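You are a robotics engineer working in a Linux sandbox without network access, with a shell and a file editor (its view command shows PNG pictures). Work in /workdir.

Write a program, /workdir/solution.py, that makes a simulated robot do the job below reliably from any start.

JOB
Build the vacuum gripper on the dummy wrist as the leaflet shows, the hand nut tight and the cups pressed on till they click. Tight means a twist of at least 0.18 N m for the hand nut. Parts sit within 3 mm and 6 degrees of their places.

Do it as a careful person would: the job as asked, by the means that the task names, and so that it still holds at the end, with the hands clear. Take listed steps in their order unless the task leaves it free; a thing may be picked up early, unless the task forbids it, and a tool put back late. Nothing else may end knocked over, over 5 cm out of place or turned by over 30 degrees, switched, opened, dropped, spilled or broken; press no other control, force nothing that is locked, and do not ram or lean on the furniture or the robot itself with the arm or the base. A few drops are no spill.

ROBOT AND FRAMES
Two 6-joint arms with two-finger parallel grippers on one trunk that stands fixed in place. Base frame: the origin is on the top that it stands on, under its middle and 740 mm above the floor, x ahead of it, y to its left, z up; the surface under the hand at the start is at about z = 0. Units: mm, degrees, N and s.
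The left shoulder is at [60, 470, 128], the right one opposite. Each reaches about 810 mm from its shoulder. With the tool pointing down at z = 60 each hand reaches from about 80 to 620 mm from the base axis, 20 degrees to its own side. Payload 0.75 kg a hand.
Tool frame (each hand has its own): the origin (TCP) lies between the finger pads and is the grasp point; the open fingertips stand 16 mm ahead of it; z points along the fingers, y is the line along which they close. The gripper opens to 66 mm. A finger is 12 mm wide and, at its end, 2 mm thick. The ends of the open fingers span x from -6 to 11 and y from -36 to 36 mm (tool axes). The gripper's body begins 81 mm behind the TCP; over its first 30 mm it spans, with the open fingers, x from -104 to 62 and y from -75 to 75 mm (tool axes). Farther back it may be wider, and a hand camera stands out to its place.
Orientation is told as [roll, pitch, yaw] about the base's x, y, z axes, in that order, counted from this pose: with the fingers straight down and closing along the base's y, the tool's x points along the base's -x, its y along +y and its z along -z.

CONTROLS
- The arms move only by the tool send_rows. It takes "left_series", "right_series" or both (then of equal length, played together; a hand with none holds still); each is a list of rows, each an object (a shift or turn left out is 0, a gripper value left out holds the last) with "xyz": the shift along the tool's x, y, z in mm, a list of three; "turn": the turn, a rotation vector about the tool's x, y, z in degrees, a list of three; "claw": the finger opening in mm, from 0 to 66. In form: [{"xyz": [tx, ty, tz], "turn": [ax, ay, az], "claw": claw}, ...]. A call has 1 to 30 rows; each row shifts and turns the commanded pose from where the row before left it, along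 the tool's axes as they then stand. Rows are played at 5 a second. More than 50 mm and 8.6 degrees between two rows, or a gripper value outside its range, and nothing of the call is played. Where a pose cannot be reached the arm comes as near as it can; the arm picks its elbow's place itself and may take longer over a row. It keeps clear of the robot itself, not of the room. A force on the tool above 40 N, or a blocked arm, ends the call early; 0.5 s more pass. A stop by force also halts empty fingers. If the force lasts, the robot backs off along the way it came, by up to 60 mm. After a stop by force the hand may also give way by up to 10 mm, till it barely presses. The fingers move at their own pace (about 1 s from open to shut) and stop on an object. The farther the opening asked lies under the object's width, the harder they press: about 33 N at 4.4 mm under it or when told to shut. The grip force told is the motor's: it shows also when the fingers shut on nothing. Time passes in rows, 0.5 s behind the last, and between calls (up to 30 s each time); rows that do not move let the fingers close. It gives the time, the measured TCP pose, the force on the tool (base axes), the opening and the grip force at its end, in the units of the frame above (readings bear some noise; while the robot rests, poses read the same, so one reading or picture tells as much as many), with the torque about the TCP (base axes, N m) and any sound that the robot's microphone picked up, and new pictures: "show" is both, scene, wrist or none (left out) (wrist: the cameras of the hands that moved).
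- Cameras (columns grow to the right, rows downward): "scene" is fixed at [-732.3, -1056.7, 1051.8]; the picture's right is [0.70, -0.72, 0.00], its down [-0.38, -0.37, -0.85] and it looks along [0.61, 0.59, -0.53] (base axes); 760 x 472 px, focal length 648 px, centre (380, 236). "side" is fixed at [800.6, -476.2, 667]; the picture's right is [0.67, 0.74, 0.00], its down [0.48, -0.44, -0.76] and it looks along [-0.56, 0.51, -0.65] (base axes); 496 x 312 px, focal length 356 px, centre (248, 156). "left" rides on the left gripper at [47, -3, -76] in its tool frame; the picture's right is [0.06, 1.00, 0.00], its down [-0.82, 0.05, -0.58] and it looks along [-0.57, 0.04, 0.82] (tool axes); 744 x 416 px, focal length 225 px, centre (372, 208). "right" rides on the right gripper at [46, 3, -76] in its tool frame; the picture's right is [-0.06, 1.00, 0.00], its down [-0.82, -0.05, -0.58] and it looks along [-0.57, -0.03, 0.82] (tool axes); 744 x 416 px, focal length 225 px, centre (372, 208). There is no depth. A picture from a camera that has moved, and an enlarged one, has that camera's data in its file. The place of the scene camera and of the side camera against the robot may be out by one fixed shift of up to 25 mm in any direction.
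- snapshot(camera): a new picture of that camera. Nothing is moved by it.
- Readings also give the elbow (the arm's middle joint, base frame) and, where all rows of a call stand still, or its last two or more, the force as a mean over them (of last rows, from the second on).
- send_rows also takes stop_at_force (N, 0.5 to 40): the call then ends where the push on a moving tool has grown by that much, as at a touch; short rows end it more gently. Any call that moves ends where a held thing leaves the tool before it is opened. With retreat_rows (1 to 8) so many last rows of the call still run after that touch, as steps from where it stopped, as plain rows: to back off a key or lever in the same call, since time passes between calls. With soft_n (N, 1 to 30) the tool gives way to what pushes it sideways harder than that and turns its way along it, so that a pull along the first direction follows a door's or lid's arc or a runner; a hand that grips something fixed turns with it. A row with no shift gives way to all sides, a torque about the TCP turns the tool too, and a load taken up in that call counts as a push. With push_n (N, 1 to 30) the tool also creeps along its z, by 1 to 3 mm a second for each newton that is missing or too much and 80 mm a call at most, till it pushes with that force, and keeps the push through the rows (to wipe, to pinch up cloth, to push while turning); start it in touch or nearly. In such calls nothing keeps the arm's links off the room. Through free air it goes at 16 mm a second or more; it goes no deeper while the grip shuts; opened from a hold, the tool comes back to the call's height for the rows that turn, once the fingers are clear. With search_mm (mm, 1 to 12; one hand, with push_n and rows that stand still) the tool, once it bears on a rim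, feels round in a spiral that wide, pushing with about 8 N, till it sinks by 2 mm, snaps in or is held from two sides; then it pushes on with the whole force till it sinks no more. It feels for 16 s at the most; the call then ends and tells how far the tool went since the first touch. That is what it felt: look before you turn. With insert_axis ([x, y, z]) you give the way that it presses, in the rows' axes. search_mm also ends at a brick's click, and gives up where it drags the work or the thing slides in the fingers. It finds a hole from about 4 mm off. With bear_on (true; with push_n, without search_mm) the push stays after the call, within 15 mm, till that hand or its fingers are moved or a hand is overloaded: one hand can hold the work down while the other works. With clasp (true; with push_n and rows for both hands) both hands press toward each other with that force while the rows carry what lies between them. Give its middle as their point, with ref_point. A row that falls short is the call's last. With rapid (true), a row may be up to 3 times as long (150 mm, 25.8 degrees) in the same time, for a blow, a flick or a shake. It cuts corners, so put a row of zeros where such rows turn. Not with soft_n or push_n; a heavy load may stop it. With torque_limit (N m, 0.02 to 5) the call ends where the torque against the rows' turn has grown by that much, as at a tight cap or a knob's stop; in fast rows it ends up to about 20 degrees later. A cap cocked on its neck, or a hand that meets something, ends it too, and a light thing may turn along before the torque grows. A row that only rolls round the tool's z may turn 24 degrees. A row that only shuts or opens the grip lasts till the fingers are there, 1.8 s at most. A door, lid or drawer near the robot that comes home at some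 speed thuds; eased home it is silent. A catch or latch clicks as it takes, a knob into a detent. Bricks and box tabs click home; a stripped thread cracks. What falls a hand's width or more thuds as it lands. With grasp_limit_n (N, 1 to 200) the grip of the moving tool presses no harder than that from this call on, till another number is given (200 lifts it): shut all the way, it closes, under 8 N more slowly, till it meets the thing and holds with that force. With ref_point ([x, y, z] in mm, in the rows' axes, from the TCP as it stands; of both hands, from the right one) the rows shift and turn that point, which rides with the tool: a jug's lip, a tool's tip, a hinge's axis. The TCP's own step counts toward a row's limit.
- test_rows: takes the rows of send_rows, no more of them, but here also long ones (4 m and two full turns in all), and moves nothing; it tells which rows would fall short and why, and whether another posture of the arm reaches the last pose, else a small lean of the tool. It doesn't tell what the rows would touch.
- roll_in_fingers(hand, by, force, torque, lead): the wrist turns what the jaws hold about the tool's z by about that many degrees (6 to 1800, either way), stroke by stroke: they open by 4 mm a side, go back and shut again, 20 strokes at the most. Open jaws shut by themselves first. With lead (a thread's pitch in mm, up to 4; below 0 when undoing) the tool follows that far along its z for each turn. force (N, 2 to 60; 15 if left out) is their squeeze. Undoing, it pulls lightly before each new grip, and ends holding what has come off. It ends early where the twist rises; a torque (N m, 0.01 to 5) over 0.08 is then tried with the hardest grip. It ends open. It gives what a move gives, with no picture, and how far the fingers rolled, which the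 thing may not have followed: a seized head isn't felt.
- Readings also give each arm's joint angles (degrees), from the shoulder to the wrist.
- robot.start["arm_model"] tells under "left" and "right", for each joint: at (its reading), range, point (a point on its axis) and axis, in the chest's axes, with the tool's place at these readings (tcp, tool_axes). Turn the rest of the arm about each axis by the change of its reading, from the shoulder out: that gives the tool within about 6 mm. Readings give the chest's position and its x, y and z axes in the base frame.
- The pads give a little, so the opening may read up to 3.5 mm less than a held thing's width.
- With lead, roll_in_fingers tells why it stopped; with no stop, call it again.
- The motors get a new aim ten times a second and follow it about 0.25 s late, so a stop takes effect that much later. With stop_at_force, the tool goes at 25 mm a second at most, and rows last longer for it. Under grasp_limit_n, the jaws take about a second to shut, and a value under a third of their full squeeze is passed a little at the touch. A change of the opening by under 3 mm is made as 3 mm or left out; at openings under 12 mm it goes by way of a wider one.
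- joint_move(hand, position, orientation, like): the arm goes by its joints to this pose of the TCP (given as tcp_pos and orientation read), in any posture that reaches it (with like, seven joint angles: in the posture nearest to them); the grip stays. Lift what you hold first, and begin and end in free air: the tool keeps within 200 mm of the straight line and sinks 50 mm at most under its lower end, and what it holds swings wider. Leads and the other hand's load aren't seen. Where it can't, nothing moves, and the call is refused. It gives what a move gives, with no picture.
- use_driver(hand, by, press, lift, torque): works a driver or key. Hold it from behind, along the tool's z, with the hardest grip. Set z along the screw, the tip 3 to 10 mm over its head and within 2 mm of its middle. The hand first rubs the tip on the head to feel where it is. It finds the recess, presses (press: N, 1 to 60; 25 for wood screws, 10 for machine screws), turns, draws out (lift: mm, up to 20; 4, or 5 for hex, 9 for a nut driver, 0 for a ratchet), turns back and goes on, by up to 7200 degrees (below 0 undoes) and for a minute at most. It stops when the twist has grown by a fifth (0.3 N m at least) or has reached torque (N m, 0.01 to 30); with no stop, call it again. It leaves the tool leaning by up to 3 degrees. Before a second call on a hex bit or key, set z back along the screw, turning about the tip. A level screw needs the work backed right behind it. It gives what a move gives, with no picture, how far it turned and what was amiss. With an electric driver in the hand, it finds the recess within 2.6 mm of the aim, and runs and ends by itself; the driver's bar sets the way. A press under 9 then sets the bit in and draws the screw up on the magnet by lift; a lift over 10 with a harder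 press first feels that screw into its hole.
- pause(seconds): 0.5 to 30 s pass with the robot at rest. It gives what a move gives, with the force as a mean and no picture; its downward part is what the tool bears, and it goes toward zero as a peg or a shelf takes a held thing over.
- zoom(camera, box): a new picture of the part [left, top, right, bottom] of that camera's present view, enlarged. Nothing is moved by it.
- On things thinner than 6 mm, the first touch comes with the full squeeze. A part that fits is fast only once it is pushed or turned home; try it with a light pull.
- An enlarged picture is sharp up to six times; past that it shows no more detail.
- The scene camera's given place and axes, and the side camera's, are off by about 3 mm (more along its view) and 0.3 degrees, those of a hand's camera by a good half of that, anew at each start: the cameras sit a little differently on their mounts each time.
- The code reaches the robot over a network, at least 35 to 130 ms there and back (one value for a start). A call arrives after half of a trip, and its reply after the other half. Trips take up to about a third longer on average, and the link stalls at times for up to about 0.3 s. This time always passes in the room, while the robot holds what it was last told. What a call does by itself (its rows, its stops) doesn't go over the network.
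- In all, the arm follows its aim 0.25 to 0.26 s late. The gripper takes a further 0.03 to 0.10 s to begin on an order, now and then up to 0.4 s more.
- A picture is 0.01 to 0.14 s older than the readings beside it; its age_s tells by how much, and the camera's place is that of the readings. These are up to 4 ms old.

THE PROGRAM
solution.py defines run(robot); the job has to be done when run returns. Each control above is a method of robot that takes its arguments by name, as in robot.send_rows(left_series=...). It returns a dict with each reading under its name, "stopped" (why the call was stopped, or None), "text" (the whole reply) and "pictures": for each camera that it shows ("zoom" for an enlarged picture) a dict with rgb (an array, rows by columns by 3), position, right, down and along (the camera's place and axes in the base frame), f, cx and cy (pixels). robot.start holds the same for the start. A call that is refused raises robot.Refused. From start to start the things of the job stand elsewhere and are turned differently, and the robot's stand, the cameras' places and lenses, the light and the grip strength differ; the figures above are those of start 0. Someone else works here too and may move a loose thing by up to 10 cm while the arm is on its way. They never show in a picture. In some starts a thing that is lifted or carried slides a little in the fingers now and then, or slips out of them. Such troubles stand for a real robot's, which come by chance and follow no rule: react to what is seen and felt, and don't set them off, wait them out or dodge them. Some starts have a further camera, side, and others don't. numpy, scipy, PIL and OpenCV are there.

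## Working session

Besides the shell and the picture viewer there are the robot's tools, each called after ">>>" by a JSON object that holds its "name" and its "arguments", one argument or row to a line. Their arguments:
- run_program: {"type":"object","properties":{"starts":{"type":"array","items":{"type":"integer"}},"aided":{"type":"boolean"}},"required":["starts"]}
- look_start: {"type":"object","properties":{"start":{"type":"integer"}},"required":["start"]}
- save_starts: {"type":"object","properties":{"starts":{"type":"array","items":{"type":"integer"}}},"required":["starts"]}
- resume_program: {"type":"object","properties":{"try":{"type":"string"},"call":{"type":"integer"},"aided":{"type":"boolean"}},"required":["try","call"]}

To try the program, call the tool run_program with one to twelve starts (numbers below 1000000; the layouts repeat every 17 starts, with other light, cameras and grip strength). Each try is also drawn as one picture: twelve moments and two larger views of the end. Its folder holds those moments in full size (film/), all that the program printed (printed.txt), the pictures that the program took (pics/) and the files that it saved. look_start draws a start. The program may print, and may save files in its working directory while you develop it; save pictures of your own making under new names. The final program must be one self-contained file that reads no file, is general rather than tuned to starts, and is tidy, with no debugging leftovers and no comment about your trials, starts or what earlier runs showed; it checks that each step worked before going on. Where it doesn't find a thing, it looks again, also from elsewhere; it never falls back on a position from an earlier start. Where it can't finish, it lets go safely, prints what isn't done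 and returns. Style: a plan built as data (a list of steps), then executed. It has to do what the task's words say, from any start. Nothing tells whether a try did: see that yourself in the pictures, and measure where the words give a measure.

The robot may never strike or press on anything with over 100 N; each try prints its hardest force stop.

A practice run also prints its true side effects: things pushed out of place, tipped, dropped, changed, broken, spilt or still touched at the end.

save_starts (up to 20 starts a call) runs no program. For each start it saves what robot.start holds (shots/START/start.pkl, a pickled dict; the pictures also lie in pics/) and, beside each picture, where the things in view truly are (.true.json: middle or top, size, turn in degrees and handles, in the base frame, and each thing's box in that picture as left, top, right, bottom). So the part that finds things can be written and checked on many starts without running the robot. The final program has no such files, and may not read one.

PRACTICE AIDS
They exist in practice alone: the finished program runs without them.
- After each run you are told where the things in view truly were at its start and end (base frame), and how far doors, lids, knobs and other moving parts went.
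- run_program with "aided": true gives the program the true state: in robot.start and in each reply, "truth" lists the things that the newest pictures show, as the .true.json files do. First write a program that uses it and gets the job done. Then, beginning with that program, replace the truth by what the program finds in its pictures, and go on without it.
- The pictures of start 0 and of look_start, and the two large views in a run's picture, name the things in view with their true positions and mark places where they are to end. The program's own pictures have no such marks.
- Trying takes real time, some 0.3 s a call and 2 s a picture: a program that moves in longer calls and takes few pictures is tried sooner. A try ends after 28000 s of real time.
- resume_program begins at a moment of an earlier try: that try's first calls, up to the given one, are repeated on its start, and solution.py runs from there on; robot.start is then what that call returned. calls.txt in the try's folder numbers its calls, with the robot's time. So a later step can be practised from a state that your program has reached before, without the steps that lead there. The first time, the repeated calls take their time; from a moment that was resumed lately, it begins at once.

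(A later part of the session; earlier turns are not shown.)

```bash
cd /workdir && ls runs | tail -22; for d in $(ls -d runs/083* runs/084* runs/085* 2>/dev/null); do echo "== $d"; ls $d | head -20; done | head -80
```

```text
078_start354
078_start355
078_start356
078_start368
079_start356
080_start356
081_start356
082_start356
083_start357
083_start358
083_start359
083_start360
083_start361
083_start362
083_start363
083_start364
083_start365
083_start366
083_start367
083_start373
084_start362
085_start362
== runs/083_start357
calls.txt
film
film.png
pics
printed.txt
solution.py
== runs/083_start358
calls.txt
film
film.png
pics
printed.txt
solution.py
== runs/083_start359
calls.txt
film
film.png
pics
printed.txt
solution.py
== runs/083_start360
calls.txt
film
film.png
pics
printed.txt
solution.py
== runs/083_start361
calls.txt
film
film.png
pics
printed.txt
solution.py
== runs/083_start362
calls.txt
film
film.png
pics
printed.txt
solution.py
== runs/083_start363
calls.txt
film
film.png
pics
printed.txt
solution.py
== runs/083_start364
calls.txt
film
film.png
pics
printed.txt
solution.py
== runs/083_start365
calls.txt
film
film.png
pics
printed.txt
solution.py
== runs/083_start366
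calls.txt
film
film.png
pics
printed.txt
solution.py
== runs/083_start367
calls.txt
film
film.png
pics
printed.txt
solution.py
== runs/083_start373
calls.txt
film
```

```bash
cd /workdir && for f in $(find runs -path '*083*' -name printed.txt | sort); do echo "=== $f"; cat $f | cut -c1-220 | tail -25; done
```

```text
=== runs/083_start357/printed.txt
The vacuum gripper is built.
=== runs/083_start358/printed.txt
The vacuum gripper is built.
=== runs/083_start359/printed.txt
The vacuum gripper is built.
=== runs/083_start360/printed.txt
The vacuum gripper is built.
=== runs/083_start361/printed.txt
fit the adapter: the adapter is no longer where it was
fit the stem at -87 mm: the move was stopped: stopped in row 7 (right hand): the held thing left the tool; the commanded pose is now the measured one
The vacuum gripper is built.
=== runs/083_start362/printed.txt
fit the clamp strip: the arm fell short of a pose
fit the hand nut: the move was stopped: stopped in row 1 (right hand): the force on the tool passed its limit at 40 N (the readings are from after the stop); the commanded pose is now the measured one
fit the cup at +47 mm: the cup was not gripped
The vacuum gripper is built.
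=== runs/083_start363/printed.txt
fit the cup at +87 mm: the cup is no longer where it was
The vacuum gripper is built.
=== runs/083_start364/printed.txt
The vacuum gripper is built.
=== runs/083_start365/printed.txt
fit the hand nut: the hand nut is no longer where it was
fit the hand nut: the hand nut is no longer where it was
The vacuum gripper is built.
=== runs/083_start366/printed.txt
The vacuum gripper is built.
=== runs/083_start367/printed.txt
The vacuum gripper is built.
=== runs/083_start373/printed.txt
The vacuum gripper is built.
```

```bash
cd /workdir && md5sum runs/083_start*/solution.py | awk '{print $1}' | sort | uniq -c; md5sum runs/084_start362/solution.py runs/085_start362/solution.py; for d in runs/084_start362 runs/085_start362; do echo "== $d"; tail -12 $d/printed.txt | cut -c1-200; done
```

```text
     12 09efd8e006e00d5552acc36290b2dda1
9dc42a5a9656ac2fb806d7a35a8b0428  runs/084_start362/solution.py
382c2d0bd73ad293a7e271d25ae2c14a  runs/085_start362/solution.py
== runs/084_start362
[258.8, -71.1, 126.5] [0.5, 1.3, 1.3]
0 None [259.3, -72.6, 122.7] [1.5, 0.1, 2.2] 25.9
1 None [259.6, -72.9, 122.0] [-1.6, -2.9, 11.5] 25.9
2 None [259.6, -72.9, 122.0] [-1.0, -4.3, 13.7] 25.9
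3 None [259.6, -72.9, 122.0] [-1.4, -5.3, 15.0] 25.9
== runs/085_start362
[258.8, -71.1, 126.5] [0.5, 1.3, 1.3]
0 None [259.4, -73.1, 121.9] [0.8, -1.6, 9.7] 25.9
1 None [259.4, -73.1, 121.9] [-1.8, -3.4, 12.8] 25.9
```

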